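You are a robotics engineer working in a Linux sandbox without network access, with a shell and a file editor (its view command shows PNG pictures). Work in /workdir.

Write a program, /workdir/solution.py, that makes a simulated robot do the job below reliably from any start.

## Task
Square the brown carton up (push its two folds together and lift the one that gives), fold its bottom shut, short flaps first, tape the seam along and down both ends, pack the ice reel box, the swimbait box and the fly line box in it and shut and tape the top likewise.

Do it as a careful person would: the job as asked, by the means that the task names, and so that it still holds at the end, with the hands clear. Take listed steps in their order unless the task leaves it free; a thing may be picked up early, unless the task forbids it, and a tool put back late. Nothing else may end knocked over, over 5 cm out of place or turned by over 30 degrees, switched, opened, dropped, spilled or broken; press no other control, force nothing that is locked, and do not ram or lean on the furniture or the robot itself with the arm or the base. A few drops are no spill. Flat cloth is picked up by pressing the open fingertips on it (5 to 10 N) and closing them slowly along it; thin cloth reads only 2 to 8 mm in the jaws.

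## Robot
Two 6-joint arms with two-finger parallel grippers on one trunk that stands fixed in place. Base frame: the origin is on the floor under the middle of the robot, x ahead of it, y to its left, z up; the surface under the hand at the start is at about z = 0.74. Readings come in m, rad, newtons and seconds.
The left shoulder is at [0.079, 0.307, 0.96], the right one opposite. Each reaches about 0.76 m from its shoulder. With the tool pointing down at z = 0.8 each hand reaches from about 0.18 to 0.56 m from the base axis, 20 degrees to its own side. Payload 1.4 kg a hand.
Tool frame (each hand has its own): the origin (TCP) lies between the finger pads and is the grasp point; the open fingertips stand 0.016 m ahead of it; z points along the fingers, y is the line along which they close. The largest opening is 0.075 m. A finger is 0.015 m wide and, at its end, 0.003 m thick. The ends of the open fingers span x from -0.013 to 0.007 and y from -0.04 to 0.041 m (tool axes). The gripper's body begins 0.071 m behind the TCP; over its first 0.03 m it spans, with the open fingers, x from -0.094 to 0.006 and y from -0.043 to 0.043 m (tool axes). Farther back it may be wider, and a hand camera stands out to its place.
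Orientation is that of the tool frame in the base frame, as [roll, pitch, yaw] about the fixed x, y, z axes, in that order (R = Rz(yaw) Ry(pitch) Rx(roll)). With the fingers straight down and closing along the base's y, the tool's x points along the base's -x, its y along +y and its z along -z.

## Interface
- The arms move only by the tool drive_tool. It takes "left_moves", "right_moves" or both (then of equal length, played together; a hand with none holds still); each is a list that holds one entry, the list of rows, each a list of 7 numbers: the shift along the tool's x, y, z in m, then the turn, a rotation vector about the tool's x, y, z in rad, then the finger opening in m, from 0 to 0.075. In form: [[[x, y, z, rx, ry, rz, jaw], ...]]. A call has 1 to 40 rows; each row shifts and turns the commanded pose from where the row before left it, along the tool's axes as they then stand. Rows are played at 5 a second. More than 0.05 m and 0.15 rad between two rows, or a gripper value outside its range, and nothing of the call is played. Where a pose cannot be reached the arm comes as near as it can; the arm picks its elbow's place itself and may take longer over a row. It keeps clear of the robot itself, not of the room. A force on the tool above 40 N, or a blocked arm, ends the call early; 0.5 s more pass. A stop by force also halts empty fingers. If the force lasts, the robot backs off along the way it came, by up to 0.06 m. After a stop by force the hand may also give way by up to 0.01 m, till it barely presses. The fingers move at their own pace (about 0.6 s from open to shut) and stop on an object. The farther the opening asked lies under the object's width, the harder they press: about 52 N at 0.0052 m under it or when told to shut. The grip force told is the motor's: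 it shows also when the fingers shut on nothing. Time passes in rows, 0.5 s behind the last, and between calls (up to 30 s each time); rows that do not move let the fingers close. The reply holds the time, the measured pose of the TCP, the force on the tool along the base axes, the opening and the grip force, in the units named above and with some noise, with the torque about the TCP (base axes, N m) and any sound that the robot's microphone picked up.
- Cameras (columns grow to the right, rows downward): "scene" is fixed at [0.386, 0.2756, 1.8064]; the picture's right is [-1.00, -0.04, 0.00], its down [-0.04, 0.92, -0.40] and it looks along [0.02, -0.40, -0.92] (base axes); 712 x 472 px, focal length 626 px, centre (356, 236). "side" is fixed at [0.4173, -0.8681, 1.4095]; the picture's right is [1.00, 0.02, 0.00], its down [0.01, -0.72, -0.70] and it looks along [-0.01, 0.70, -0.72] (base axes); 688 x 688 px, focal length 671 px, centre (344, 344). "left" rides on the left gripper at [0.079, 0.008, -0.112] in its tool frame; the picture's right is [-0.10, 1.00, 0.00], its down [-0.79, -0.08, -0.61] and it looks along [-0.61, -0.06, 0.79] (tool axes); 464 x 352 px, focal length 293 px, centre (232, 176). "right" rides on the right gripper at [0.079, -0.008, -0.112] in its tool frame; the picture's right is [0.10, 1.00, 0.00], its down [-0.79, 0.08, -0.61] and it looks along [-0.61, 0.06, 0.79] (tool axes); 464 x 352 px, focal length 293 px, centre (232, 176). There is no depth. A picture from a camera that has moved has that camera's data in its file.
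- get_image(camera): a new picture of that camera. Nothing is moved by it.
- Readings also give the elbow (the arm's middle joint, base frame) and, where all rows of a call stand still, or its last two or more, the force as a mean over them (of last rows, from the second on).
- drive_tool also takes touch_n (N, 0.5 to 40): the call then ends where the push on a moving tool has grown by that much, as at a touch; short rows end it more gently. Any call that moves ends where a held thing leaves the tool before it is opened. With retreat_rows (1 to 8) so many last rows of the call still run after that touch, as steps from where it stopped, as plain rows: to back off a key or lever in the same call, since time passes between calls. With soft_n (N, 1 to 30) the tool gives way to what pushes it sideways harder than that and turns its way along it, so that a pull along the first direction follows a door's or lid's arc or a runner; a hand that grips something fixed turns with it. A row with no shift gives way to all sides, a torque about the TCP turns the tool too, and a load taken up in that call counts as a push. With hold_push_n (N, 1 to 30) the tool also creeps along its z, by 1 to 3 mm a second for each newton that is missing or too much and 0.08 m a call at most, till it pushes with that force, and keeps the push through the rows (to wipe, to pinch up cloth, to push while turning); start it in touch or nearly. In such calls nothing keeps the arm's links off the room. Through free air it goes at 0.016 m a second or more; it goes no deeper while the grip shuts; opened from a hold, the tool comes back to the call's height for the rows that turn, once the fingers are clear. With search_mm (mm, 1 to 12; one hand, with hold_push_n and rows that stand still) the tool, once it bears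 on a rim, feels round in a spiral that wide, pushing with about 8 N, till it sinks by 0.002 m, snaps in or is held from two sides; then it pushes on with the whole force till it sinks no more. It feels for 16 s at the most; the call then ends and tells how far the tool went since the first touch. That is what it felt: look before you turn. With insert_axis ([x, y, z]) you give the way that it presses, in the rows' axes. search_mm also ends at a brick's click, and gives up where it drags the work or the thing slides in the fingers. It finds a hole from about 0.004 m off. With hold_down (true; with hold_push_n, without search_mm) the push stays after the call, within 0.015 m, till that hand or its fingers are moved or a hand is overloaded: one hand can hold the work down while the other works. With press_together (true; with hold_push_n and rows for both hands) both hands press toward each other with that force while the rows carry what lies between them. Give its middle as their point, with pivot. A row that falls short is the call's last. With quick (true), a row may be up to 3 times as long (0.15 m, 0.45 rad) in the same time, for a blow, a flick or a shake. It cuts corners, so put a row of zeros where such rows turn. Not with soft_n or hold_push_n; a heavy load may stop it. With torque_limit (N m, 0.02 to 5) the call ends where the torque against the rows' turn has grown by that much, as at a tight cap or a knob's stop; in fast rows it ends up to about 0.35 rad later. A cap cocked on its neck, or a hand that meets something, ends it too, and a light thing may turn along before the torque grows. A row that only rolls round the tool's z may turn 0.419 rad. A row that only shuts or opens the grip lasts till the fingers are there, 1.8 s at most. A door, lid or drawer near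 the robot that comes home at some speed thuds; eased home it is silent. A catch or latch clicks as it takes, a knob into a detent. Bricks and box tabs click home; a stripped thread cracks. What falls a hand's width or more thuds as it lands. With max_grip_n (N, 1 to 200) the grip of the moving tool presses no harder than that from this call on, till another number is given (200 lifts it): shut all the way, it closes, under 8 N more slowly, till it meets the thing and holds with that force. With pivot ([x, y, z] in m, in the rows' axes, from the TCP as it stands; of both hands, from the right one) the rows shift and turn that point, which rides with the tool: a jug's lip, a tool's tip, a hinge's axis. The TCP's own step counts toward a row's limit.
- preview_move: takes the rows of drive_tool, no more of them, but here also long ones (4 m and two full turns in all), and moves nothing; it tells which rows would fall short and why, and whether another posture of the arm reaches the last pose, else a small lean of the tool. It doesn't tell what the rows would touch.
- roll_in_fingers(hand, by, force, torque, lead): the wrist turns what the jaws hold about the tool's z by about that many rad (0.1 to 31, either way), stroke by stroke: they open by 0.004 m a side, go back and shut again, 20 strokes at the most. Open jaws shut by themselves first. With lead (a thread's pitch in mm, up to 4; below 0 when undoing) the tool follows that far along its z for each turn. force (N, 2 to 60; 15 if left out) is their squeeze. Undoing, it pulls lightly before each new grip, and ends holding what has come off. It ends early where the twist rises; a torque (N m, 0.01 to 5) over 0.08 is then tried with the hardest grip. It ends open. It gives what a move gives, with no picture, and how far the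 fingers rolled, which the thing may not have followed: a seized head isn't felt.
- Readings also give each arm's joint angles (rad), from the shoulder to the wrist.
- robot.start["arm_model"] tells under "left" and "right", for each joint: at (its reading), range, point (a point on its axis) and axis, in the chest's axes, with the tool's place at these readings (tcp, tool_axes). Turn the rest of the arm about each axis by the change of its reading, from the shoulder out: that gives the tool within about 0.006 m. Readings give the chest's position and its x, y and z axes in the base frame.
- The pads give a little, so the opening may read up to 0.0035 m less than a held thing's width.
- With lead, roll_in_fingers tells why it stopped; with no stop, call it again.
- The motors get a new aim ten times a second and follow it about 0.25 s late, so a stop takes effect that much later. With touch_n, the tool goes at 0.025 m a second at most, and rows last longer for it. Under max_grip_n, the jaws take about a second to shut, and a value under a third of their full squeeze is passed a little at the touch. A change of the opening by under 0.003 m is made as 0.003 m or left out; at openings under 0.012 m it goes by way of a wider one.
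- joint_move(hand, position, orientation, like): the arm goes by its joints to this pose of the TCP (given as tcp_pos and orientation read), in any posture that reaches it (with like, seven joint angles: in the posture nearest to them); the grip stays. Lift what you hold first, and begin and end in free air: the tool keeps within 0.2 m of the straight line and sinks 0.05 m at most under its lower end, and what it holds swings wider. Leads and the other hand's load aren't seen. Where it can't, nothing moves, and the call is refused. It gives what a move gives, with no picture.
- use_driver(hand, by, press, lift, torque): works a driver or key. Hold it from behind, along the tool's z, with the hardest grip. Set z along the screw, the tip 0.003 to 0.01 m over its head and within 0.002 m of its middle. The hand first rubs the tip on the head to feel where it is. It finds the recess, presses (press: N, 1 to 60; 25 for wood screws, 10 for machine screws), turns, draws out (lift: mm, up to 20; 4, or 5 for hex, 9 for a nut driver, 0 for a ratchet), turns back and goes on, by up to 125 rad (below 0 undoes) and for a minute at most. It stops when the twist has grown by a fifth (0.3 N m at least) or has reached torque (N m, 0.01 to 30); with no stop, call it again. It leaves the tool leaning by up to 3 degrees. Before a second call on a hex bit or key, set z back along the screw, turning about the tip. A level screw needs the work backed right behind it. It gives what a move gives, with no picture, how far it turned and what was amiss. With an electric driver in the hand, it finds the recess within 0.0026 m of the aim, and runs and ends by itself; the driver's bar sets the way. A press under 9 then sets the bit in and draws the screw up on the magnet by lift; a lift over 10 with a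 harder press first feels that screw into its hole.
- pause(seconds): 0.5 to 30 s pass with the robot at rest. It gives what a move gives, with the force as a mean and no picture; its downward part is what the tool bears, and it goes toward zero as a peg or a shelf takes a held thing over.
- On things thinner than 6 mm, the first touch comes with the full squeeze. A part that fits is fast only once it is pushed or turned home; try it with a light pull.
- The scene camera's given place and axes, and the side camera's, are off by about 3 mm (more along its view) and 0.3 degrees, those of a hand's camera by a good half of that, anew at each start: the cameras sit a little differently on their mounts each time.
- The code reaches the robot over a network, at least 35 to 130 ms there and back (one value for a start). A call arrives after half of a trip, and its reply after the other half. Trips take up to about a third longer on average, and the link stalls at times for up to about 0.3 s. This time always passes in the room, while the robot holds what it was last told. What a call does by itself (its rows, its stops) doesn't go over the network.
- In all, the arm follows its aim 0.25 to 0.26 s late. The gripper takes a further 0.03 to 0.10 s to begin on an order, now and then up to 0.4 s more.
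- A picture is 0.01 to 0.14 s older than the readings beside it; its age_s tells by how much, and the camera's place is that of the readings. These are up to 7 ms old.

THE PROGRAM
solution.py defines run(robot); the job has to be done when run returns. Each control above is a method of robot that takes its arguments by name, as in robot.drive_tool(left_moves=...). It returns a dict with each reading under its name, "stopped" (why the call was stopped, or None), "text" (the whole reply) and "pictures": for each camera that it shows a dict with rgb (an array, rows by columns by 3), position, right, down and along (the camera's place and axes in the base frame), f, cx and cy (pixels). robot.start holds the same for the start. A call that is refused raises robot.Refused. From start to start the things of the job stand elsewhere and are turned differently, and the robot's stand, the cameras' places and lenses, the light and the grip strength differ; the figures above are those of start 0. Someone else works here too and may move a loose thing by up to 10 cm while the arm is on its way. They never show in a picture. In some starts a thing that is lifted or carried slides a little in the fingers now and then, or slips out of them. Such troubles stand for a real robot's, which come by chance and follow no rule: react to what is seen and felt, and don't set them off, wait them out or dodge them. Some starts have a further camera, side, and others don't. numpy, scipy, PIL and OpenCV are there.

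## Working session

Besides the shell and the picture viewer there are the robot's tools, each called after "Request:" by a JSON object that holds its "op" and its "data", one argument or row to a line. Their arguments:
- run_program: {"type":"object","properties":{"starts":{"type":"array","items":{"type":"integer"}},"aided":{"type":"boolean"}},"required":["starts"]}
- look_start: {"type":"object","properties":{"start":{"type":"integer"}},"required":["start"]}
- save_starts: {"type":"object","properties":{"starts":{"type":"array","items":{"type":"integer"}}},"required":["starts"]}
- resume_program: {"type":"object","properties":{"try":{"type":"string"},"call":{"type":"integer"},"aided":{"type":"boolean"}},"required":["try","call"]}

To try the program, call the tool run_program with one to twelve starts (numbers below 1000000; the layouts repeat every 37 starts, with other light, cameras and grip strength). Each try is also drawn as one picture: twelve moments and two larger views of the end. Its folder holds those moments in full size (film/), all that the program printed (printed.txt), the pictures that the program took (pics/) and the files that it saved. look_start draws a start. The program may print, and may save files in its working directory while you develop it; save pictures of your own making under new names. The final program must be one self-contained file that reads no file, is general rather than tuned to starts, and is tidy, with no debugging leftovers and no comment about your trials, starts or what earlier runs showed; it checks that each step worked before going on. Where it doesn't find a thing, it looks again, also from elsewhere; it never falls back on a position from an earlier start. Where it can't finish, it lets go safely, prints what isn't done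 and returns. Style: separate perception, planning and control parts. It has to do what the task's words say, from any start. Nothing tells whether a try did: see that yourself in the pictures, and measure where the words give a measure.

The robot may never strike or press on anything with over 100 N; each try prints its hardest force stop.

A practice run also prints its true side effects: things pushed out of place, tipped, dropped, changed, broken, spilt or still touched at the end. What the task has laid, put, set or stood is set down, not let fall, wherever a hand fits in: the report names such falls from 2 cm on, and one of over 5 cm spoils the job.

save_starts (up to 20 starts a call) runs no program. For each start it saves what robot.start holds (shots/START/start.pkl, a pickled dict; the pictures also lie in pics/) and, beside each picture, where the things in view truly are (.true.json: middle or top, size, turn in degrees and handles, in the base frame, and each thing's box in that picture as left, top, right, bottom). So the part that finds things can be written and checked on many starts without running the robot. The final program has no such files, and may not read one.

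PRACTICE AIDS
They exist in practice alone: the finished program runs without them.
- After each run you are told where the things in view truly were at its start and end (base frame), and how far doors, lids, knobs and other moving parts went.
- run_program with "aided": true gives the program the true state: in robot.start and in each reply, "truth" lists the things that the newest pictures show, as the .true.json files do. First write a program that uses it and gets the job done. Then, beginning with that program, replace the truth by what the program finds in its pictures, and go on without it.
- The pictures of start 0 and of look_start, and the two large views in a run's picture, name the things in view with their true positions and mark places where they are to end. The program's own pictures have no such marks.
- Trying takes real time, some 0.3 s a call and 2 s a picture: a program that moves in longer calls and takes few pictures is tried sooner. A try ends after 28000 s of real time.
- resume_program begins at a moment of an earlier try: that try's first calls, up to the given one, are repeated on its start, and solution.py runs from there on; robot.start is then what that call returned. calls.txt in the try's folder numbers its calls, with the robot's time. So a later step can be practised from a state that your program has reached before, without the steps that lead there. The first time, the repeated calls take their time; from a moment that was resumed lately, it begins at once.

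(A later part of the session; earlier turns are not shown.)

```bash
cd /workdir && cat src/60_rig* src/62_lookout*
```

```text
# ----------------------------------------------------------------------------------------------
# Control: the arms
# ----------------------------------------------------------------------------------------------

ROW_TIME, MOST_ROWS = 0.2, 40


def thinned(start, path, shift, turn):
    """Few of a way's poses, with about this shift or turn between them."""
    poses = np.array([start, *path])
    distance, angle = gap(poses[:-1], poses[1:])
    cost = np.append(0, np.cumsum(np.maximum(np.maximum(distance / shift, angle / turn), 1e-6)))
    places = np.interp(np.linspace(0, cost[-1], int(np.ceil(1.05 * cost[-1])) + 1)[1:], cost, np.arange(len(poses)))
    return [between(poses[k], poses[k + 1], place - k)
            for place, k in zip(places, np.minimum(places.astype(int), len(poses) - 2))]


class Rig:
    """The robot, driven by the true poses of its hands."""

    def __init__(self, robot, scene):
        self.robot, self.scene, self.reading = robot, scene, robot.start
        self.calibration = Calibration(robot.start)
        self.sent = {hand: read_pose(robot.start, hand) for hand in HANDS}
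        self.openings = dict.fromkeys(HANDS, OPEN)
        self.held, self.fallen, self.heard = {}, set(), []
        eyes = [picture["position"] for camera, picture in robot.start["pictures"].items() if camera not in HANDS]
        self.rests = {hand: plan_rest(hand, eyes) for hand in HANDS}

    def at(self, hand):
        return self.calibration.true(hand, read_pose(self.reading, hand))

    def gap(self, hand):
        return self.reading[hand + "_finger_gap"]

    def force(self, hand):
        return np.array(self.reading[hand + "_contact_force"])

    def load(self, hand):
        if hand in self.held:
            name, grip = self.held[hand]
            return self.scene.things[name].load(grip)

    def balls(self, hand):
        return arm_balls(hand, self.at(hand), self.gap(hand), self.load(hand))

    def view(self, camera, picture=None):
        picture = picture or self.robot.get_image(camera=camera)["pictures"][camera]
        return View(camera, picture, self.calibration, [arm_balls(h, self.at(h), self.gap(h)) for h in HANDS])

    def bearing(self, hand, tools):
        """The poses to aim at, so that a heavy load does not pull the hand down from these."""
        name, grip = self.held.get(hand, (None, None))
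        return pressing(hand, tools, GUN_WEIGHT * Z, apply(inverse(grip), GUN_WEIGHT_POINT)) if name == GUN else tools

    def follow(self, paths, speed=0.1, spin=0.6, still=0, **options):
        """Move hands together through equally many poses each. Gives whether a wanted touch has ended the move."""
        aims = {hand: np.concatenate([[self.sent[hand]], self.calibration.read(hand, self.bearing(hand, np.array(path)))])
                for hand, path in paths.items()}
        distance, angle = np.max([gap(path[:-1], path[1:]) for path in aims.values()], axis=0)
        counts = np.ceil(np.maximum(distance / speed, angle / spin) / ROW_TIME - 0.02).astype(int)
        steps = [(k, (n + 1) / count) for k, count in enumerate(counts) for n in range(count)]
        steps += [(len(counts) - 1, 1)] * max(still, not steps)
        for first in range(0, len(steps), MOST_ROWS):
            moves = {}
            for hand, path in aims.items():
                rows = []
                for k, share in steps[first:first + MOST_ROWS]:
                    aim = between(path[k], path[k + 1], share)
                    step, self.sent[hand] = inverse(self.sent[hand]) @ aim, aim
                    rows.append([float(value) for value in (*step[:3, 3], *rotvec_of(step), self.openings[hand])])
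                moves[hand + "_moves"] = [rows]
            trouble = self.call(self.robot.drive_tool, **moves, **options)
            if trouble:
                self.sent.update({hand: read_pose(self.reading, hand) for hand in paths})
                if "touch_n" in options and "touch" in trouble:
                    return True
                raise Mishap(trouble)
        return False

    def call(self, control, **arguments):
        """Gives what has cut the call short, if anything."""
        try:
            self.reading = control(**arguments)
        except self.robot.Refused as refusal:
            return "refused: " + str(refusal)
        lines = self.reading["text"].split("\n")
        self.heard += [line for line in lines if line.startswith("heard")]
        if self.reading["stopped"]:
            self.sent = {hand: read_pose(self.reading, hand) for hand in HANDS}
        for hand, (name, grip) in list(self.held.items()):
            thing, frame = self.scene.things[name], self.at(hand) @ inverse(grip)
            if self.gap(hand) < 0.012:
                self.fallen.add(self.release(hand))
            self.scene.put(at(thing, frame if hand in self.held else thing.resting(frame)))
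        return self.reading["stopped"] or next((line for line in lines if "out of reach" in line), None)

    def release(self, hand):
        """Note that a hand carries its load no longer, and give the load's name."""
        return self.held.pop(hand)[0]

    def play(self, *strokes, **manner):
        return self.follow({stroke.hand: stroke.aims() for stroke in strokes}, **manner)

    def pause(self, seconds):
        self.call(self.robot.pause, seconds=seconds)

    def set_fingers(self, hand, opening, force=200, rows=4):
        self.openings[hand] = opening
        trouble = self.call(self.robot.drive_tool, max_grip_n=force,
                            **{hand + "_moves": [[[0.0] * 6 + [float(opening)]] * rows]})
        if trouble and "left the tool" not in trouble:
            raise Mishap(trouble)

    def room(self, hand, opening):
        """The clearance of an arm from everything else, as a function of its tool's poses."""
        load, other = self.load(hand), self.balls(OTHER[hand])
        blocks = self.scene.blocks(*[name for name, _ in self.held.values()]) + [TABLE_BLOCK]

        def room(tools):
            balls = arm_balls(hand, tools, opening, load)
            return np.min([clearance(balls, blocks), own_room(balls), spacing(balls, other) - 0.03], axis=0)

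        return room

    def travel(self, hand, goal, opening=None):
        """Take a hand through free air to a pose; the other arm makes way if it has to."""
        opening = self.openings[hand] if opening is None else opening
        self.make_way(hand, [goal])
        room = self.room(hand, self.gap(hand) if hand in self.held else max(opening, self.gap(hand)))
        path = free_path(hand, self.at(hand), goal, room)
        if path is None:
            raise Mishap(f"the {hand} arm finds no free way")
        self.openings[hand] = opening
        speed, spin = (0.16, 0.55) if hand in self.held else (0.24, 0.72)
        self.follow({hand: thinned(self.at(hand), path, speed * ROW_TIME, spin * ROW_TIME)}, speed, spin, still=1)
        distance, angle = gap(self.sent[hand], read_pose(self.reading, hand))
        if hand not in self.held and (distance > 0.004 or angle > 2 * DEG):
            self.sent[hand] = read_pose(self.reading, hand)
            self.follow({hand: [goal]}, still=1)

    def make_way(self, hand, tools):
        """Draw the other arm back if it is idle and near any of these poses."""
        other = OTHER[hand]
        near = spacing(arm_balls(hand, np.array(tools), OPEN, self.load(hand)), self.balls(other)).min() < 0.06
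        if near and other not in self.held and not self.resting(other):
            self.rest(other)

    def resting(self, hand):
        return gap(self.at(hand), self.rests[hand])[0] < 0.03

    def rest(self, *hands):
        for hand in hands:
            if not self.resting(hand):
                self.travel(hand, self.rests[hand])

    def withdraw(self, hand):
        """Back out of whatever the hand has stopped in."""
        self.sent[hand] = read_pose(self.reading, hand)
        if hand not in self.held and self.reading[hand + "_gripper_force"] > 2 and self.gap(hand) > BOARD / 3:
            self.set_fingers(hand, min(self.gap(hand) + 0.025, OPEN))
        if self.room(hand, self.gap(hand))(self.at(hand)) < 0.02:
            scene = self.scene.without(*[name for name, _ in self.held.values()])
            way = plan_withdrawal(scene, hand, self.at(hand), self.gap(hand), self.balls(OTHER[hand]), self.load(hand))
            self.follow({hand: [way]}, 0.06)


# ----------------------------------------------------------------------------------------------
# Control: taking pictures and keeping the scene up to date
# ----------------------------------------------------------------------------------------------

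SEARCH_SPOTS = (("right", 0.43, -0.5), ("left", 0.45, 0.2), ("left", 0.62, 0.1), ("right", 0.45, -0.2),
                ("left", 0.3, 0.1), ("right", 0.3, -0.45), ("left", 0.45, 0.38), ("right", 0.55, -0.62),
                ("right", 0.65, -0.2))
SURE, FAIR, FEW_POINTS = 0.7, 0.35, 25


class Lookout:
    def __init__(self, rig):
        self.rig, self.scene = rig, rig.scene
        self.fixed = [camera for camera in rig.calibration.cameras if camera not in HANDS]

    def views(self, *hands):
        """New pictures from the fixed cameras and from these hands where they are."""
        return [self.rig.view(camera) for camera in self.fixed + list(hands)]

    def look(self, hand, points, **wishes):
        """Take a hand's camera to where it sees the points."""
        rig = self.rig
        rig.travel(hand, plan_look(self.scene, hand, rig.calibration.mounts[hand], rig.at(hand), rig.balls(OTHER[hand]),
                                   points, **wishes))
        return rig.view(hand)

    def look_over(self, hand, x, y):
        return self.look(hand, np.column_stack(grid(x + vec(-0.12, 0, 0.12), y + vec(-0.13, 0, 0.13), [TABLE])),
                         distance=0.4)

    def survey(self):
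        """Calibrate hands and cameras on the flat carton, and find everything."""
        rig, scene = self.rig, self.scene
        scene.put(at(Thing(LEAFLET, {}, [Block(pose((0.8, -0.1, 0.88)), (0.56, 1.0, 0.3))]), pose()))
        views = [rig.view(camera, picture) for camera, picture in rig.reading["pictures"].items()]
        rig.rest(*HANDS)
        views += self.views()
        flat = Carton(frame=lying(upright(TABLE * Z, -SHUT), FLAT))
        for spots in np.array_split(np.arange(len(SEARCH_SPOTS)), 4):
            views += [self.look_over(*SEARCH_SPOTS[k]) for k in spots[:2]]
            rough = [view for view in views if view.camera not in HANDS]
            fits = [refined(rough, guess, TRUNK) for guess in guesses(views, flat, [flat.frame[:3, :3]])]
            scene.put(best_fit(fits).thing)
            for hand in HANDS:
                rig.rest(OTHER[hand])
                earlier = []
                for _ in range(5):
                    views.append(self.look(hand, scene.carton.hull().rim(0, 0.13), unlike=earlier, distance=0.36))
                    earlier.append(rig.at(hand))
            rig.rest(*HANDS)
            if rig.calibration.fit(views, scene.carton, TRUNK + PLINTHS).share > FAIR:
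                break
        else:
            raise Stuck(f"the {CARTON} is nowhere to be seen")
        scene.put(right_way_round(views, scene.carton))
        scene.table = find_table(views)
        del scene.things[LEAFLET]
        for thing in [leaflet(), tape_gun(), *map(item, ITEMS)]:
            scene.put(self.search([thing], [np.eye(3)], views))

    def search(self, shapes, attitudes, views):
        """Find a thing anywhere; where these views don't show it, look from elsewhere."""
        name = shapes[0].name
        for hand, x, y in [(None, 0, 0), ("neither", 0, 0), *SEARCH_SPOTS]:
            if hand == "neither":
                self.rig.rest(*HANDS)
                views = [view for view in views if view.camera in HANDS] + self.views()
            elif hand in self.rig.held:
                continue
            elif hand:
                views = views + [self.look_over(hand, x, y)]
            fit = best_fit(find(views, shape, attitudes, self.scene.hiding(name)) for shape in shapes)
            if fit.hits >= FEW_POINTS and fit.share >= FAIR * (0.6 if name == LEAFLET else 1):
                return fit.thing
        raise Stuck(f"the {name} is nowhere to be seen")

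    def glance(self, name, views, *other_shapes):
        """Correct a thing's pose by these views. Gives False if they show that it is gone."""
        shapes, hiding = [self.scene.things[name], *other_shapes], self.scene.hiding(name)
        fit = best_fit(refined(views, shape, hiding) for shape in shapes)
        if fit.shown < FEW_POINTS:
            return True
        if fit.share < SURE:
            fit = best_fit([fit] + [find(views, shape, [shape.frame[:3, :3]], hiding) for shape in shapes])
        if fit.share >= FAIR:
            self.scene.put(nearest_twin(fit.thing, shapes[0].frame))
        return fit.share >= FAIR

    def locate(self, name, views, *other_shapes):
        """Correct a thing's pose by these views, or find it anew if it is not there."""
        if not self.glance(name, views, *other_shapes):
            self.find_anew(name, views, *other_shapes)
        return self.scene.things[name]

    def find_anew(self, name, views, *other_shapes):
        thing = self.scene.things[name]
        self.scene.put(nearest_twin(self.search([thing, *other_shapes], resting_attitudes(thing), views), thing.frame))

    def inspect(self, name, hands=None, *other_shapes):
        """Locate a thing with a hand's camera brought to look at it."""
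        shapes = (self.scene.things[name], *other_shapes) if other_shapes else ()
        self.glance(name, self.views(), *other_shapes)
        thing = self.scene.things[name]
        points = apply(thing.frame, thing.corners())
        hands = hands or [max(set(HANDS) - set(self.rig.held), key=lambda hand: SIDE[hand] * points[:, 1].mean())]
        return self.locate(name, [self.look(hand, points) for hand in hands] + self.views(), *shapes)

    def inspect_load(self, hand, from_aside=False):
        """Find out how a thing sits in a hand's fingers; from aside, the other hand's camera sees how it is tilted."""
        rig, (name, _), other = self.rig, self.rig.held[hand], OTHER[hand]
        thing, tool, aside = self.scene.things[name], rig.at(hand), []
        if from_aside:
            aside = [self.look(other, apply(thing.frame, thing.solids[0].corners()), distance=0.28,
                               facing=tool[:3, 1] * np.sign(tool[:3, 1] @ (ARM_BASE[other] - tool[:3, 3])))]
        fit = refined(aside + self.views(hand), thing, self.scene.hiding(name), NARROWING, tool, *aside)
        if fit.share < FAIR:
            raise Mishap(f"the {name} has shifted in the fingers")
        self.scene.put(fit.thing)
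        rig.held[hand] = name, inverse(fit.thing.frame) @ tool
        return rig.held[hand][1]

    def inspect_flaps(self, hand, flaps=(), angle=0):
        """Locate the standing carton and read its upper flaps, of which some may have been folded by this hand."""
        scene, before = self.scene, self.scene.carton.upper
        self.glance(CARTON, self.views(hand), scene.carton.folded(flaps, angle))
        scene.put(scene.carton.changed(upper=before))
        frame = scene.carton.rightward().frame
        points = apply(frame, np.column_stack(grid((-0.11, 0, 0.11), (-0.07, 0.07), [LID])))
        views = [self.look(eye, points, facing=unit(Z - 0.7 * SIDE[eye] * frame[:3, 0]), distance=0.27)
                 for eye in (hand, OTHER[hand]) if eye not in self.rig.held] + self.views()
        carton = self.locate(CARTON, views, scene.carton.folded(flaps, angle))
        self.read_flaps(views, (*flaps, *LONGS, *(SHORTS if carton.upper[list(LONGS)].max() < 20 * DEG else ())))

    def read_flaps(self, views, flaps):
        """Read the angles of these upper flaps. Gives the least of them."""
        carton, hiding = self.scene.carton, self.scene.hiding(CARTON)
        for index in flaps:
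            carton = with_flap_read(views, carton, index, hiding)
        self.scene.put(refined(views, carton, hiding, NARROWING[2:]).thing)
        return self.scene.carton.upper[list(flaps)].min()

    def sees_inside(self, hand, name):
        """Whether a box shows within the open carton, from where the hand is or else from right above."""
        carton, (colour, _) = self.scene.carton, ITEMS[name]
        if not carton.stands() or carton.lower.min() < 80 * DEG:
            return False
        points = apply(carton.frame, np.column_stack(grid(np.arange(-9, 10) / 100, np.arange(-6, 7) / 100, [0])))

        def shows(view):
            view.chroma -= TINT_IN_CARTON
            return np.sum(view.clear_to(points, carton.blocks()) & (sample(view.like(colour), view.project(points)) > 0.5)) > 8

        return shows(self.rig.view(hand)) or any(
            shows(self.look(hand, points[::7], facing=unit(Z + 0.3 * carton.frame[:3, :3] @ side))) for side in SIDES)

    def inspect_tape(self):
        """Whether the long flaps stay shut, and tape lies along the seam and down both ends."""
        carton, views = self.scene.carton, []
        for hand, end in (("right", X), ("left", -X)):
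            points = apply(carton.frame, [ON_END * end + LID * Z, ON_END * end - 0.01 * Z, LID * Z])
            views.append(self.look(hand, points, facing=carton.frame[:3, :3] @ unit(end + 0.6 * Z), distance=0.26))
        views += self.views()
        self.locate(CARTON, views)
        return self.read_flaps(views, LONGS) > 80 * DEG
```

```bash
cd /workdir && cat src/30_vision.py src/32_finding.py
```

```text
# ----------------------------------------------------------------------------------------------
# Perception: pictures, colours and outlines
# ----------------------------------------------------------------------------------------------

# A colour is a line of (log red/green, log blue/green) values from pale to deep, with a tolerance,
# and the least and the most brightness beside that of the table.
TABLE_COLOUR, TINT_IN_CARTON = vec(-0.06, 0.045), vec(0.18, -0.25)
COLOURS = {
    "card": ((0.28, -0.40), (0.40, -0.62), 0.12, (0.2, 9)),
    "tape": ((0.47, -0.85), (0.66, -1.50), 0.15, (0.2, 9)),
    "blue": ((-0.27, 0.46), (-0.70, 0.95), 0.17, (0.12, 9)),
    "green": ((-0.36, -0.42), (-1.20, -0.95), 0.24, (0.15, 9)),
    "yellow": ((0.20, -0.90), (0.32, -2.40), 0.19, (0.2, 9)),
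    "red": ((0.75, -0.05), (1.80, -0.20), 0.28, (0.2, 9)),
    "paper": ((0.0, -0.02), (0.14, -0.2), 0.09, (1.1, 9)),
    "table": ((-0.05, 0.03), (-0.10, 0.10), 0.06, (0.6, 1.35)),
}
PRINTED = ("blue", "green", "yellow", "paper")
EDGES = [(a, b) for a, b in itertools.combinations(range(8), 2) if np.abs(CORNERS[a] - CORNERS[b]).sum() == 2]


def sample(image, pixels):
    flat = pixels.reshape(-1, 2)[:, ::-1].T
    planes = image.reshape(*image.shape[:2], -1)
    values = [ndimage.map_coordinates(planes[..., k], flat, order=1, mode="nearest") for k in range(planes.shape[2])]
    return np.stack(values, axis=-1).reshape(pixels.shape[:-1] + image.shape[2:])


def camera_frame(picture):
    return pose(picture["position"], unit(np.array([picture[k] for k in ("right", "down", "along")])).T)


class View:
    """A picture with its camera's pose and a mask of the parts in which the robot is not in the way."""

    def __init__(self, camera, picture, calibration, arms):
        self.camera, self.given = camera, camera_frame(picture)
        self.frame = calibration.camera(camera, self.given)
        self.focal, self.centre = picture["f"], vec(picture["cx"], picture["cy"]) - 0.5
        self.rgb = np.asarray(picture["rgb"], np.float32)
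        self.free = np.ones(self.rgb.shape[:2], np.uint8)
        for balls in arms:
            for limb in np.split(balls, LIMB_ENDS):
                self.hide(limb)
        smooth = cv2.GaussianBlur(self.rgb, (0, 0), 0.7) + 3
        self.chroma, self.light = np.log(smooth[..., [0, 2]] / smooth[..., 1:2]), smooth.mean(axis=-1)
        self.balance()
        self.likeness = {}

    def hide(self, balls, margin=3):
        balls = balls[self.depth(balls[:, :3]) > 0.03]
        if len(balls):
            radii = self.focal * balls[:, 3] / self.depth(balls[:, :3]) + margin
            ring = swung(X[:2], Y[:2], np.arange(12) * np.pi / 6)
            self.fill(self.free, self.project(balls[:, :3])[:, None] + radii[:, None, None] * ring, 0)

    def balance(self):
        """Take out the picture's colour cast and brightness, by the table's colour."""
        x, y = grid(np.arange(0.2, 0.8, 0.015), np.arange(-0.7, 0.5, 0.015))
        pixels = self.project(np.column_stack([x, y, np.full(len(x), TABLE)]))
        pixels = pixels[self.lookup(self.free, pixels) > 0]
        chroma, light = sample(self.chroma, pixels), sample(self.light, pixels)
        table = (np.linalg.norm(chroma - TABLE_COLOUR, axis=-1) < 0.13) & (light > 70) & (light < 200)
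        if table.sum() > 40:
            self.chroma -= np.float32(np.median(chroma[table], axis=0) - TABLE_COLOUR)
        self.light /= np.median(light[table]) if table.sum() > 40 else 125

    def like(self, colour):
        """For each pixel, from 0 to 1, how well it matches the colour. Tape and print count as what they are on."""
        if colour not in self.likeness:
            pale, deep, tolerance, (dark, bright) = map(np.float32, COLOURS[colour])
            share = np.clip(dot(self.chroma - pale, deep - pale) / dot(deep - pale, deep - pale), 0, 1)
            off = self.chroma - pale - share[..., None] * (deep - pale)
            likeness = ((self.light > dark) & (self.light < bright)) / (1 + (dot(off, off) / tolerance ** 2) ** 2)
            if colour == "card":
                likeness = np.maximum(likeness, self.like("tape"))
            if colour in PRINTED:
                likeness = cv2.morphologyEx(likeness, cv2.MORPH_CLOSE, cv2.getStructuringElement(cv2.MORPH_ELLIPSE, (9, 9)))
                likeness[ndimage.binary_fill_holes(likeness > 0.4) & (likeness <= 0.4)] = 0.8
            self.likeness[colour] = likeness
        return self.likeness[colour]

    def project(self, points, frame=None):
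        local = apply(inverse(self.frame if frame is None else frame), points)
        return self.centre + self.focal * local[..., :2] / np.maximum(local[..., 2:], 0.01)

    def depth(self, points):
        return (points - self.frame[:3, 3]) @ self.frame[:3, 2]

    def clear_to(self, points, blocks):
        """Which points the camera has in sight, with neither the robot nor these blocks in the way."""
        seen = (self.lookup(self.free, self.project(points)) > 0) & (self.depth(points) > 0.03)
        for block in blocks:
            seen &= ~block.hides(self.frame[:3, 3], points)
        return seen

    @staticmethod
    def lookup(image, pixels):
        column, row = np.moveaxis(np.rint(pixels).astype(int), -1, 0)
        within = (column >= 0) & (column < image.shape[1]) & (row >= 0) & (row < image.shape[0])
        return image[row * within, column * within] * within

    @staticmethod
    def fill(mask, pixels, value):
        hull = cv2.convexHull(np.int32(8 * np.clip(pixels, -3000, 3000)).reshape(-1, 2))
        cv2.fillConvexPoly(mask, hull, value, shift=3)

    def cover(self, blocks):
        """The pixels that these blocks would cover."""
        mask = np.zeros_like(self.free)
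        for block in blocks:
            if self.depth(block.corners()).max() > 0.02:
                self.fill(mask, self.project(block.corners()), 1)
        return mask


class Outline:
    """Points on the silhouette of some blocks, as one view would show it, with their outward normals."""

    def __init__(self, view, blocks, hiding=(), pitch=6):
        self.view = view
        owners, points, normals = [np.zeros(0, int)], [np.zeros((0, 3))], [np.zeros((0, 2))]
        for index, block in enumerate(blocks):
            facing = CORNERS * block.local(view.frame[:3, 3]) > block.half
            corners = view.project(block.corners())
            for a, b in EDGES:
                length = np.hypot(*(corners[b] - corners[a]))
                count = round(min(length, 600) / pitch)
                if count and facing[a][CORNERS[a] == CORNERS[b]].sum() == 1:
                    normal = (corners[b] - corners[a])[::-1] * (1, -1) / length
                    shares = (np.arange(count)[:, None] + 0.5) / count
                    owners.append(np.full(count, index))
                    points.append((CORNERS[a] + shares * (CORNERS[b] - CORNERS[a])) * block.half)
                    normals.append(np.tile(normal * np.sign(normal @ (corners[a] - corners.mean(axis=0))), (count, 1)))
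        self.owners, self.points, self.normals = map(np.concatenate, (owners, points, normals))
        places = self.places(blocks)
        pixels, covered = view.project(places), view.cover(blocks)
        keep = view.clear_to(places, hiding)
        for out in (-3, 3):
            keep &= view.lookup(view.free, pixels + out * self.normals) > 0
        for out in (2, 4):
            keep &= view.lookup(covered, pixels + out * self.normals) == 0
        self.owners, self.points, self.normals, self.pixels = (
            values[keep] for values in (self.owners, self.points, self.normals, pixels))
        self.scale = view.focal / max(view.depth(blocks[0].frame[:3, 3]), 0.1)
        self.edges, self.weights = self.pixels, np.zeros(len(self.pixels))

    def places(self, blocks):
        frames = np.array([block.frame for block in blocks])[self.owners]
        return dot(frames[:, :3, :3], self.points[:, None]) + frames[:, :3, 3]

    def search(self, colour, within):
        """Find along each normal where the colour ends, within some distance on the thing."""
        if len(self.pixels):
            reach = int(np.clip(within * self.scale, 3, 40))
            steps = np.arange(-reach - 3, reach + 4)
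            lines = self.pixels[:, None] + steps[:, None] * self.normals[:, None]
            likeness = sample(self.view.like(colour), lines)
            free = ndimage.minimum_filter1d(self.view.lookup(self.view.free, lines), 7, axis=1)
            drops = (free * ndimage.correlate1d(likeness, vec(1, 1, 1, 0, -1, -1, -1) / 3, axis=1))[:, 3:-3]
            best = np.argmax(drops * (1 - 0.3 * (steps[3:-3] / reach) ** 2), axis=1)
            self.weights = np.clip(2 * drops[np.arange(len(best)), best] - 0.5, 0, 1)
            self.edges = self.pixels + self.sharpened(self.sharpened(steps[3:-3][best]))[:, None] * self.normals
        return self

    def sharpened(self, offsets):
        across = offsets[:, None] + np.linspace(-2.5, 2.5, 11)
        rgb = sample(self.view.rgb, self.pixels[:, None] + across[..., None] * self.normals[:, None])
        contrast = unit(rgb[:, :2].mean(axis=1) - rgb[:, -2:].mean(axis=1) + 1e-3)
        contrast -= 0.8 * contrast.mean(axis=1, keepdims=True)
        falls = np.maximum(-np.diff(dot(rgb, contrast[:, None]), axis=1), 1e-3) ** 2
        return dot(falls, across[:, 1:] - 0.25) / falls.sum(axis=1)

    def misses(self, blocks, frame=None):
        """How far the points lie beyond their edges, as a length on the thing."""
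        return dot(self.view.project(self.places(blocks), frame) - self.edges, self.normals) / self.scale


def adjust(misses, weights, values, spread, width):
    """Robust Gauss-Newton steps toward small weighted misses, for values that are expected near zero."""
    base = misses(values)
    slopes = np.column_stack([(misses(values + 0.01 * step) - base) * 100 for step in np.diag(spread)])
    change = np.zeros(len(values))
    for scale in width * vec(3, 2, 1.5, 1, 1, 1):
        trust = weights / (1 + ((base + slopes @ change) / scale) ** 2) ** 2 / width ** 2
        normal = slopes.T @ (slopes * trust[:, None]) + np.eye(len(values))
        change = -np.linalg.solve(normal, slopes.T @ (trust * base) + values / spread)
    return values + change * spread


def agreement(outlines, blocks, within=0.0025):
    """How many points of the outlines lie on edges in the pictures, and how many there are."""
    hits = np.concatenate([(line.weights > 0.3) & (np.abs(line.misses(blocks)) < within) for line in outlines])
    return hits.sum(), len(hits)


# ----------------------------------------------------------------------------------------------
# Perception: calibration, and finding the things
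# ----------------------------------------------------------------------------------------------

JOINT_DOUBT = vec(0.5, 1.0, 1.0, 2.0, 2.0, 3.0) * DEG
MOUNT_DOUBT = vec(*[0.0018] * 3, *[0.2 * DEG] * 3)
FIXED_DOUBT = vec(0.003, 0.003, 0.006, *[0.3 * DEG] * 3)
PLACE_DOUBT = vec(0.03, 0.03, 0.3)
GRIP_DOUBT = vec(0.008, 0.001, 0.008, 0.5 * DEG, 8 * DEG, 0.5 * DEG)
NARROWING = (0.024, 0.012, 0.006, 0.003, 0.003)


def read_pose(reading, hand):
    return pose(reading[hand + "_tcp_pos"], Rotation.from_euler("xyz", reading[hand + "_orientation"]).as_matrix())


def nudged(frame, values):
    """A pose slid along the table and turned about its own place."""
    return shifted(turned(frame, values[2] * Z, frame[:3, 3]), (values[0], values[1], 0))


class Calibration:
    """What lies between the told poses of hands and cameras and the true ones."""

    def __init__(self, start):
        self.cameras = list(start["pictures"])
        self.mounts = {hand: inverse(read_pose(start, hand)) @ camera_frame(start["pictures"][hand]) for hand in HANDS}
        self.doubt = np.concatenate([JOINT_DOUBT] * 2 + [MOUNT_DOUBT if c in HANDS else FIXED_DOUBT for c in self.cameras])
        self.values = np.zeros(len(self.doubt))

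    def bent(self, hand, tool, sense):
        offsets = self.values.reshape(-1, 6)[HANDS.index(hand)]
        return bent(hand, tool, sense * (offsets + sag(hand, tool))) @ inverse(bent(hand, tool, 0)) @ tool

    def true(self, hand, read):
        return self.bent(hand, read, 1)

    def read(self, hand, true):
        return self.bent(hand, true, -1)

    def camera(self, camera, given):
        if camera in HANDS:
            given = self.true(camera, given @ inverse(self.mounts[camera])) @ self.mounts[camera]
        error = self.values.reshape(-1, 6)[2 + self.cameras.index(camera)]
        return given @ pose(error[:3], rot(error[3:]))

    def fit(self, views, carton, hiding):
        """Fit all errors, and the carton's place, to its outline in many views."""
        start, values = carton.frame, np.append(self.values, np.zeros(3))

        def misses(trial):
            self.values, carton.frame = trial[:-3], nudged(start, trial[-3:])
            blocks = carton.blocks()
            for view in views:
                view.frame = self.camera(view.camera, view.given)
            return np.concatenate([line.misses(blocks) for line in lines])

        for within in (0.036, 0.024) + NARROWING:
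            lines = [Outline(view, carton.blocks(), hiding).search("card", within) for view in views]
            weights = 0.05 * np.concatenate([line.weights for line in lines])
            values = adjust(misses, weights, values, np.append(self.doubt, PLACE_DOUBT), within / 3)
            misses(values)
        return Fit(carton, *agreement(lines, carton.blocks()))


class Fit:
    """A thing as fitted to some views: how many points of its outline they show, and what share lie on edges."""

    def __init__(self, thing, hits, shown):
        self.thing, self.hits, self.shown, self.share = thing, hits, shown, hits / max(shown, 1)
        self.merit = hits * self.share


def best_fit(fits):
    return max(fits, key=lambda fit: fit.merit)


def at(thing, frame):
    twin = copy.copy(thing)
    twin.frame = frame
    return twin


def variants(thing, holder=None):
    """The thing as a function of the values that pictures can correct, and how far each may be off."""
    if holder is not None:
        seat = inverse(holder) @ thing.frame
        return lambda values: at(thing, holder @ pose(values[:3], rot(values[3:6])) @ seat), GRIP_DOUBT
    if not isinstance(thing, Carton) or thing.is_flat():
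        return lambda values: at(thing, nudged(thing.frame, values)), PLACE_DOUBT

    unbent, braced = np.abs(thing.upper) < 12 * DEG, max(*thing.upper[:2], *thing.lower[:2]) > 80 * DEG
    lean, upper = thing.lean * (not braced), thing.upper * ~unbent

    def shape(values):
        carton = thing.changed(lean=lean + values[3], upper=upper + values[4:])
        return at(carton, carton.resting(nudged(thing.frame, values)))

    loose = np.select([unbent, np.abs(upper - SHUT) < 12 * DEG], [2, 1], 8) if thing.stands() else np.ones(4)
    return shape, np.concatenate([PLACE_DOUBT, np.append(2 if braced else 5 if thing.stands() else 20, loose) * DEG])


def refined(views, thing, hiding, narrowing=NARROWING, holder=None, adrift=None):
    """Fit a thing to the views from nearby: on the table, or in the fingers of a tool at the holder's pose.

    One of the views may be adrift: its camera's place is then fitted too, so that it tells only how the thing is turned.
    """
    shape, spread = variants(thing, holder)
    spread, anchor = np.append(spread, [0.02] * 3 * bool(adrift)), adrift and adrift.frame
    values = np.zeros(len(spread))
    (colour, _), = thing.parts.items()

    def seen(trial):
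        if adrift:
            adrift.frame = shifted(anchor, trial[-3:])
        variant = shape(trial)
        return moved(variant.frame, variant.parts[colour])

    def misses(trial):
        blocks = seen(trial)
        return np.concatenate([line.misses(blocks) for line in lines])

    for within in narrowing:
        blocks, screens = seen(values), moved(shape(values).frame, thing.screens)
        lines = [Outline(view, blocks, hiding + screens).search(colour, within) for view in views]
        weights = np.concatenate([line.weights * (0.15 if line.view.camera in HANDS else 0.1) for line in lines])
        values = adjust(misses, weights, values, spread, within / 3)
    return Fit(shape(values), *agreement(lines, seen(values)))


def board_edges(boards):
    """Points along the side edges and the far edge of boards, each with the direction that leaves the board there."""
    across, along = np.linspace(-0.92, 0.92, 12), np.linspace(-0.3, 0.9, 5)
    points = np.vstack([X + across[:, None] * Y] + [along[:, None] * X + side * Y for side in (-1, 1)])
    outward = np.repeat([X, -Y, Y], [len(across), len(along), len(along)], axis=0)
    return (np.array([apply(board.frame, points * board.half) for board in boards]),
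            np.array([outward @ board.frame[:3, :3].T for board in boards]))


def edge_evidence(view, points, outward, hiding):
    """How plainly card ends at each of these points: from a little below zero to one, and zero out of sight."""
    contrast = 0
    for offset in (0.003, 0.006):
        inside, outside = (view.project(points + sense * offset * outward) for sense in (-1, 1))
        shade = np.log(sample(view.light, inside) / sample(view.light, outside))
        card = sample(view.like("card"), inside)
        contrast += card * np.minimum(2.5 * np.abs(shade) + 1 - sample(view.like("card"), outside), 1) - 0.3 * (1 - card)
    return (contrast / 2 - 0.15) * view.clear_to(points - 0.004 * outward, hiding) * view.clear_to(points + 0.006 * outward, ())


def with_flap_read(views, carton, index, hiding):
    """The carton with an upper flap at the angle at which it explains most edges that nothing else explains."""
    angles = np.arange(-10, 121 if index in SHORTS else 91, 2) * DEG
    flaps = moved(carton.seat(index), [flap(SIDES[index], angle) for angle in angles])
    others = carton.without_flap(index)
    own, rest = board_edges(flaps), board_edges([board for board in others if board.half[0] < FLAP / 1.9])
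    score = -2.0 * np.minimum(np.abs(angles - carton.upper[index]), 1)
    for view in views:
        weight = 1 if view.camera in HANDS else 0.5
        score += weight * edge_evidence(view, *own, hiding + others).sum(axis=1)
        taken = np.maximum(edge_evidence(view, *rest, hiding + others), 0)
        score -= [weight * np.sum(taken * board.hides(view.frame[:3, 3], rest[0] - 0.004 * rest[1])) for board in flaps]
    return carton.folded([index], angles[np.argmax(ndimage.gaussian_filter1d(score, 1))])


def likeliest(views, thing, frames, inset, pitch, count=1):
    """Those of many poses at which the thing's edges lie best within its colour."""
    (colour, blocks), = thing.parts.items()
    points = np.vstack([block.rim(inset, pitch) for block in blocks])
    points = points[np.unique(np.rint(points / (0.7 * pitch)), axis=0, return_index=True)[1]]
    votes = [(view, view.free * np.minimum(2.5 * cv2.blur(view.like(colour), (3, 3)) - 1, 1)) for view in views]
    scores = np.concatenate([sum(view.lookup(vote, view.project(apply(part, points))).sum(axis=-1) for view, vote in votes)
                             for part in np.array_split(frames, len(frames) // 2000 + 1)])
    chosen = []
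    for _ in range(count):
        chosen.append(frames[scores.argmax()])
        distance, angle = gap(frames, chosen[-1])
        scores[(distance < 0.04) & (angle < 25 * DEG)] = -np.inf
    return chosen


def scattered(frame, spots, turns):
    """A pose moved to each spot on the table and turned by each angle."""
    spot, turn = grid(np.arange(len(spots)), turns)
    return upright(np.column_stack([spots[spot], np.full(len(spot), frame[2, 3])]), turn) @ pose(axes=frame[:3, :3])


def spots_in(xs, ys, pitch):
    return np.column_stack(grid(np.arange(*xs, pitch), np.arange(*ys, pitch)))


def spots_with(views, colour, height, count):
    """The spots above the table at which the views agree best on this colour."""
    spots = spots_in((0.1, 0.9), (-0.85, 0.6), 0.008)
    points = np.column_stack([spots, np.full(len(spots), height)])
    votes = sum(view.lookup(view.free * (cv2.blur(view.like(colour), (5, 5)) - 0.2), view.project(points))
                for view in views)
    best = np.argsort(-votes)[:count]
    return spots[best[votes[best] > 0.2]]


def guesses(views, thing, attitudes):
    """A few likely poses of a thing anywhere on the table, resting in one of these attitudes."""
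    (colour, blocks), = thing.parts.items()
    found = []
    for axes in attitudes:
        frame = thing.resting(pose(axes=axes))
        if colour == "card":
            frames = scattered(frame, spots_in((0.2, 0.66), (-0.5, 0.3), 0.015), np.arange(-90, 90, 6) * DEG)
            found += likeliest(views, thing, frames, 0.008, 0.06, count=3)
        elif colour == "paper":
            frames = scattered(frame, spots_in((0.45, 0.9), (-0.45, 0.2), 0.012), np.arange(-28, 29, 4) * DEG)
            found += likeliest(views, thing, frames, 0.007, 0.03, count=3)
        elif len(spots := spots_with(views, colour, TABLE + 0.03, 150)):
            frames = scattered(frame, spots, np.arange(0, 360, 10) * DEG)
            frames = shifted(frames, (frames[:, :3, 3] - apply(frames, blocks[0].frame[:3, 3])) * (1, 1, 0))
            found += likeliest(views, thing, frames, 0.004, 0.012, count=3)
    return [at(thing, frame) for frame in found]


def roll_evidence(views, gun):
    """How much of the place of the gun's roll has the colours of tape and hub."""
    points = apply(gun.frame, ROLL + 0.045 * swung(X, Y, np.arange(12) * np.pi / 6))
    return np.mean([sample(np.maximum(view.like("tape"), view.like("red")), view.project(points)) * view.clear_to(points, ())
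                    for view in views])


def find(views, thing, attitudes, hiding):
    """The best fit of a thing anywhere on the table."""
    fits = [refined(views, guess, hiding, NARROWING[thing.name in ITEMS:]) for guess in guesses(views, thing, attitudes)]
    for fit in fits if thing.name == GUN else ():
        fit.merit *= roll_evidence(views, fit.thing)
    return best_fit(fits or [Fit(thing, 0, 0)])


def resting_attitudes(thing):
    """The ways in which a thing may lie on the table."""
    if thing.name in ITEMS:
        return [np.eye(3), rot(SHUT * X), rot(SHUT * Y)]
    if thing.name == GUN:
        return [np.eye(3), rot(np.pi * X), *GUN_ON_EDGE]
    if thing.is_flat():
        return [thing.frame[:3, :3]]
    return [np.eye(3), rot(SHUT * X), rot(np.pi * X)]


def nearest_twin(thing, frame):
    """Of a thing's poses that look alike, the one that is turned least from this frame."""
    if thing.name == GUN or gap(thing.frame, frame)[1] < SHUT:
        return thing
    twin = at(thing, nudged(thing.frame, (0, 0, np.pi)))
    if thing.name == CARTON and not thing.is_flat():
        twin = thing.half_turned()
    return min(thing, twin, key=lambda other: gap(other.frame, frame)[1])


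def right_way_round(views, carton):
    """The flat carton or its half turn, whichever has the slots of its upper layer on dark lines."""
    def darkness(twin):
        along, end, across = grid(np.linspace(0.065, 0.115, 8), [-1, 1], np.linspace(-0.012, 0.012, 17))
        points = apply(twin.place(), np.column_stack([0.04 + across, end * along, np.full(len(end), 0.01)]))
        total = 0
        for view in views:
            light = sample(view.light, view.project(points)).reshape(-1, 17)
            seen = view.clear_to(points, ()).reshape(-1, 17).all(axis=1)
            total += np.sum(seen * (np.median(light, axis=1) - light.min(axis=1) - 0.2))
        return total

    return max(carton, at(carton, nudged(carton.frame, (0, 0, np.pi))), key=darkness)


def find_table(views):
    """The outline of the part of the table that the views show."""
    xs, ys = np.arange(0.0, 1.0, 0.01), np.arange(-1.0, 0.8, 0.01)
    points = np.column_stack(grid(xs, ys, [TABLE]))
    votes = sum(view.lookup(view.free * (view.like("table") - 0.3), view.project(points)) for view in views)
    patches, count = ndimage.label(ndimage.binary_opening(votes.reshape(len(xs), -1) > 0.2, iterations=2))
    sizes = np.bincount(patches.ravel(), minlength=2)[1:]
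    table = np.isin(patches, 1 + np.flatnonzero(sizes > 0.15 * sizes.max())).ravel()
    return ConvexHull(points[table, :2]).equations if count else None
```

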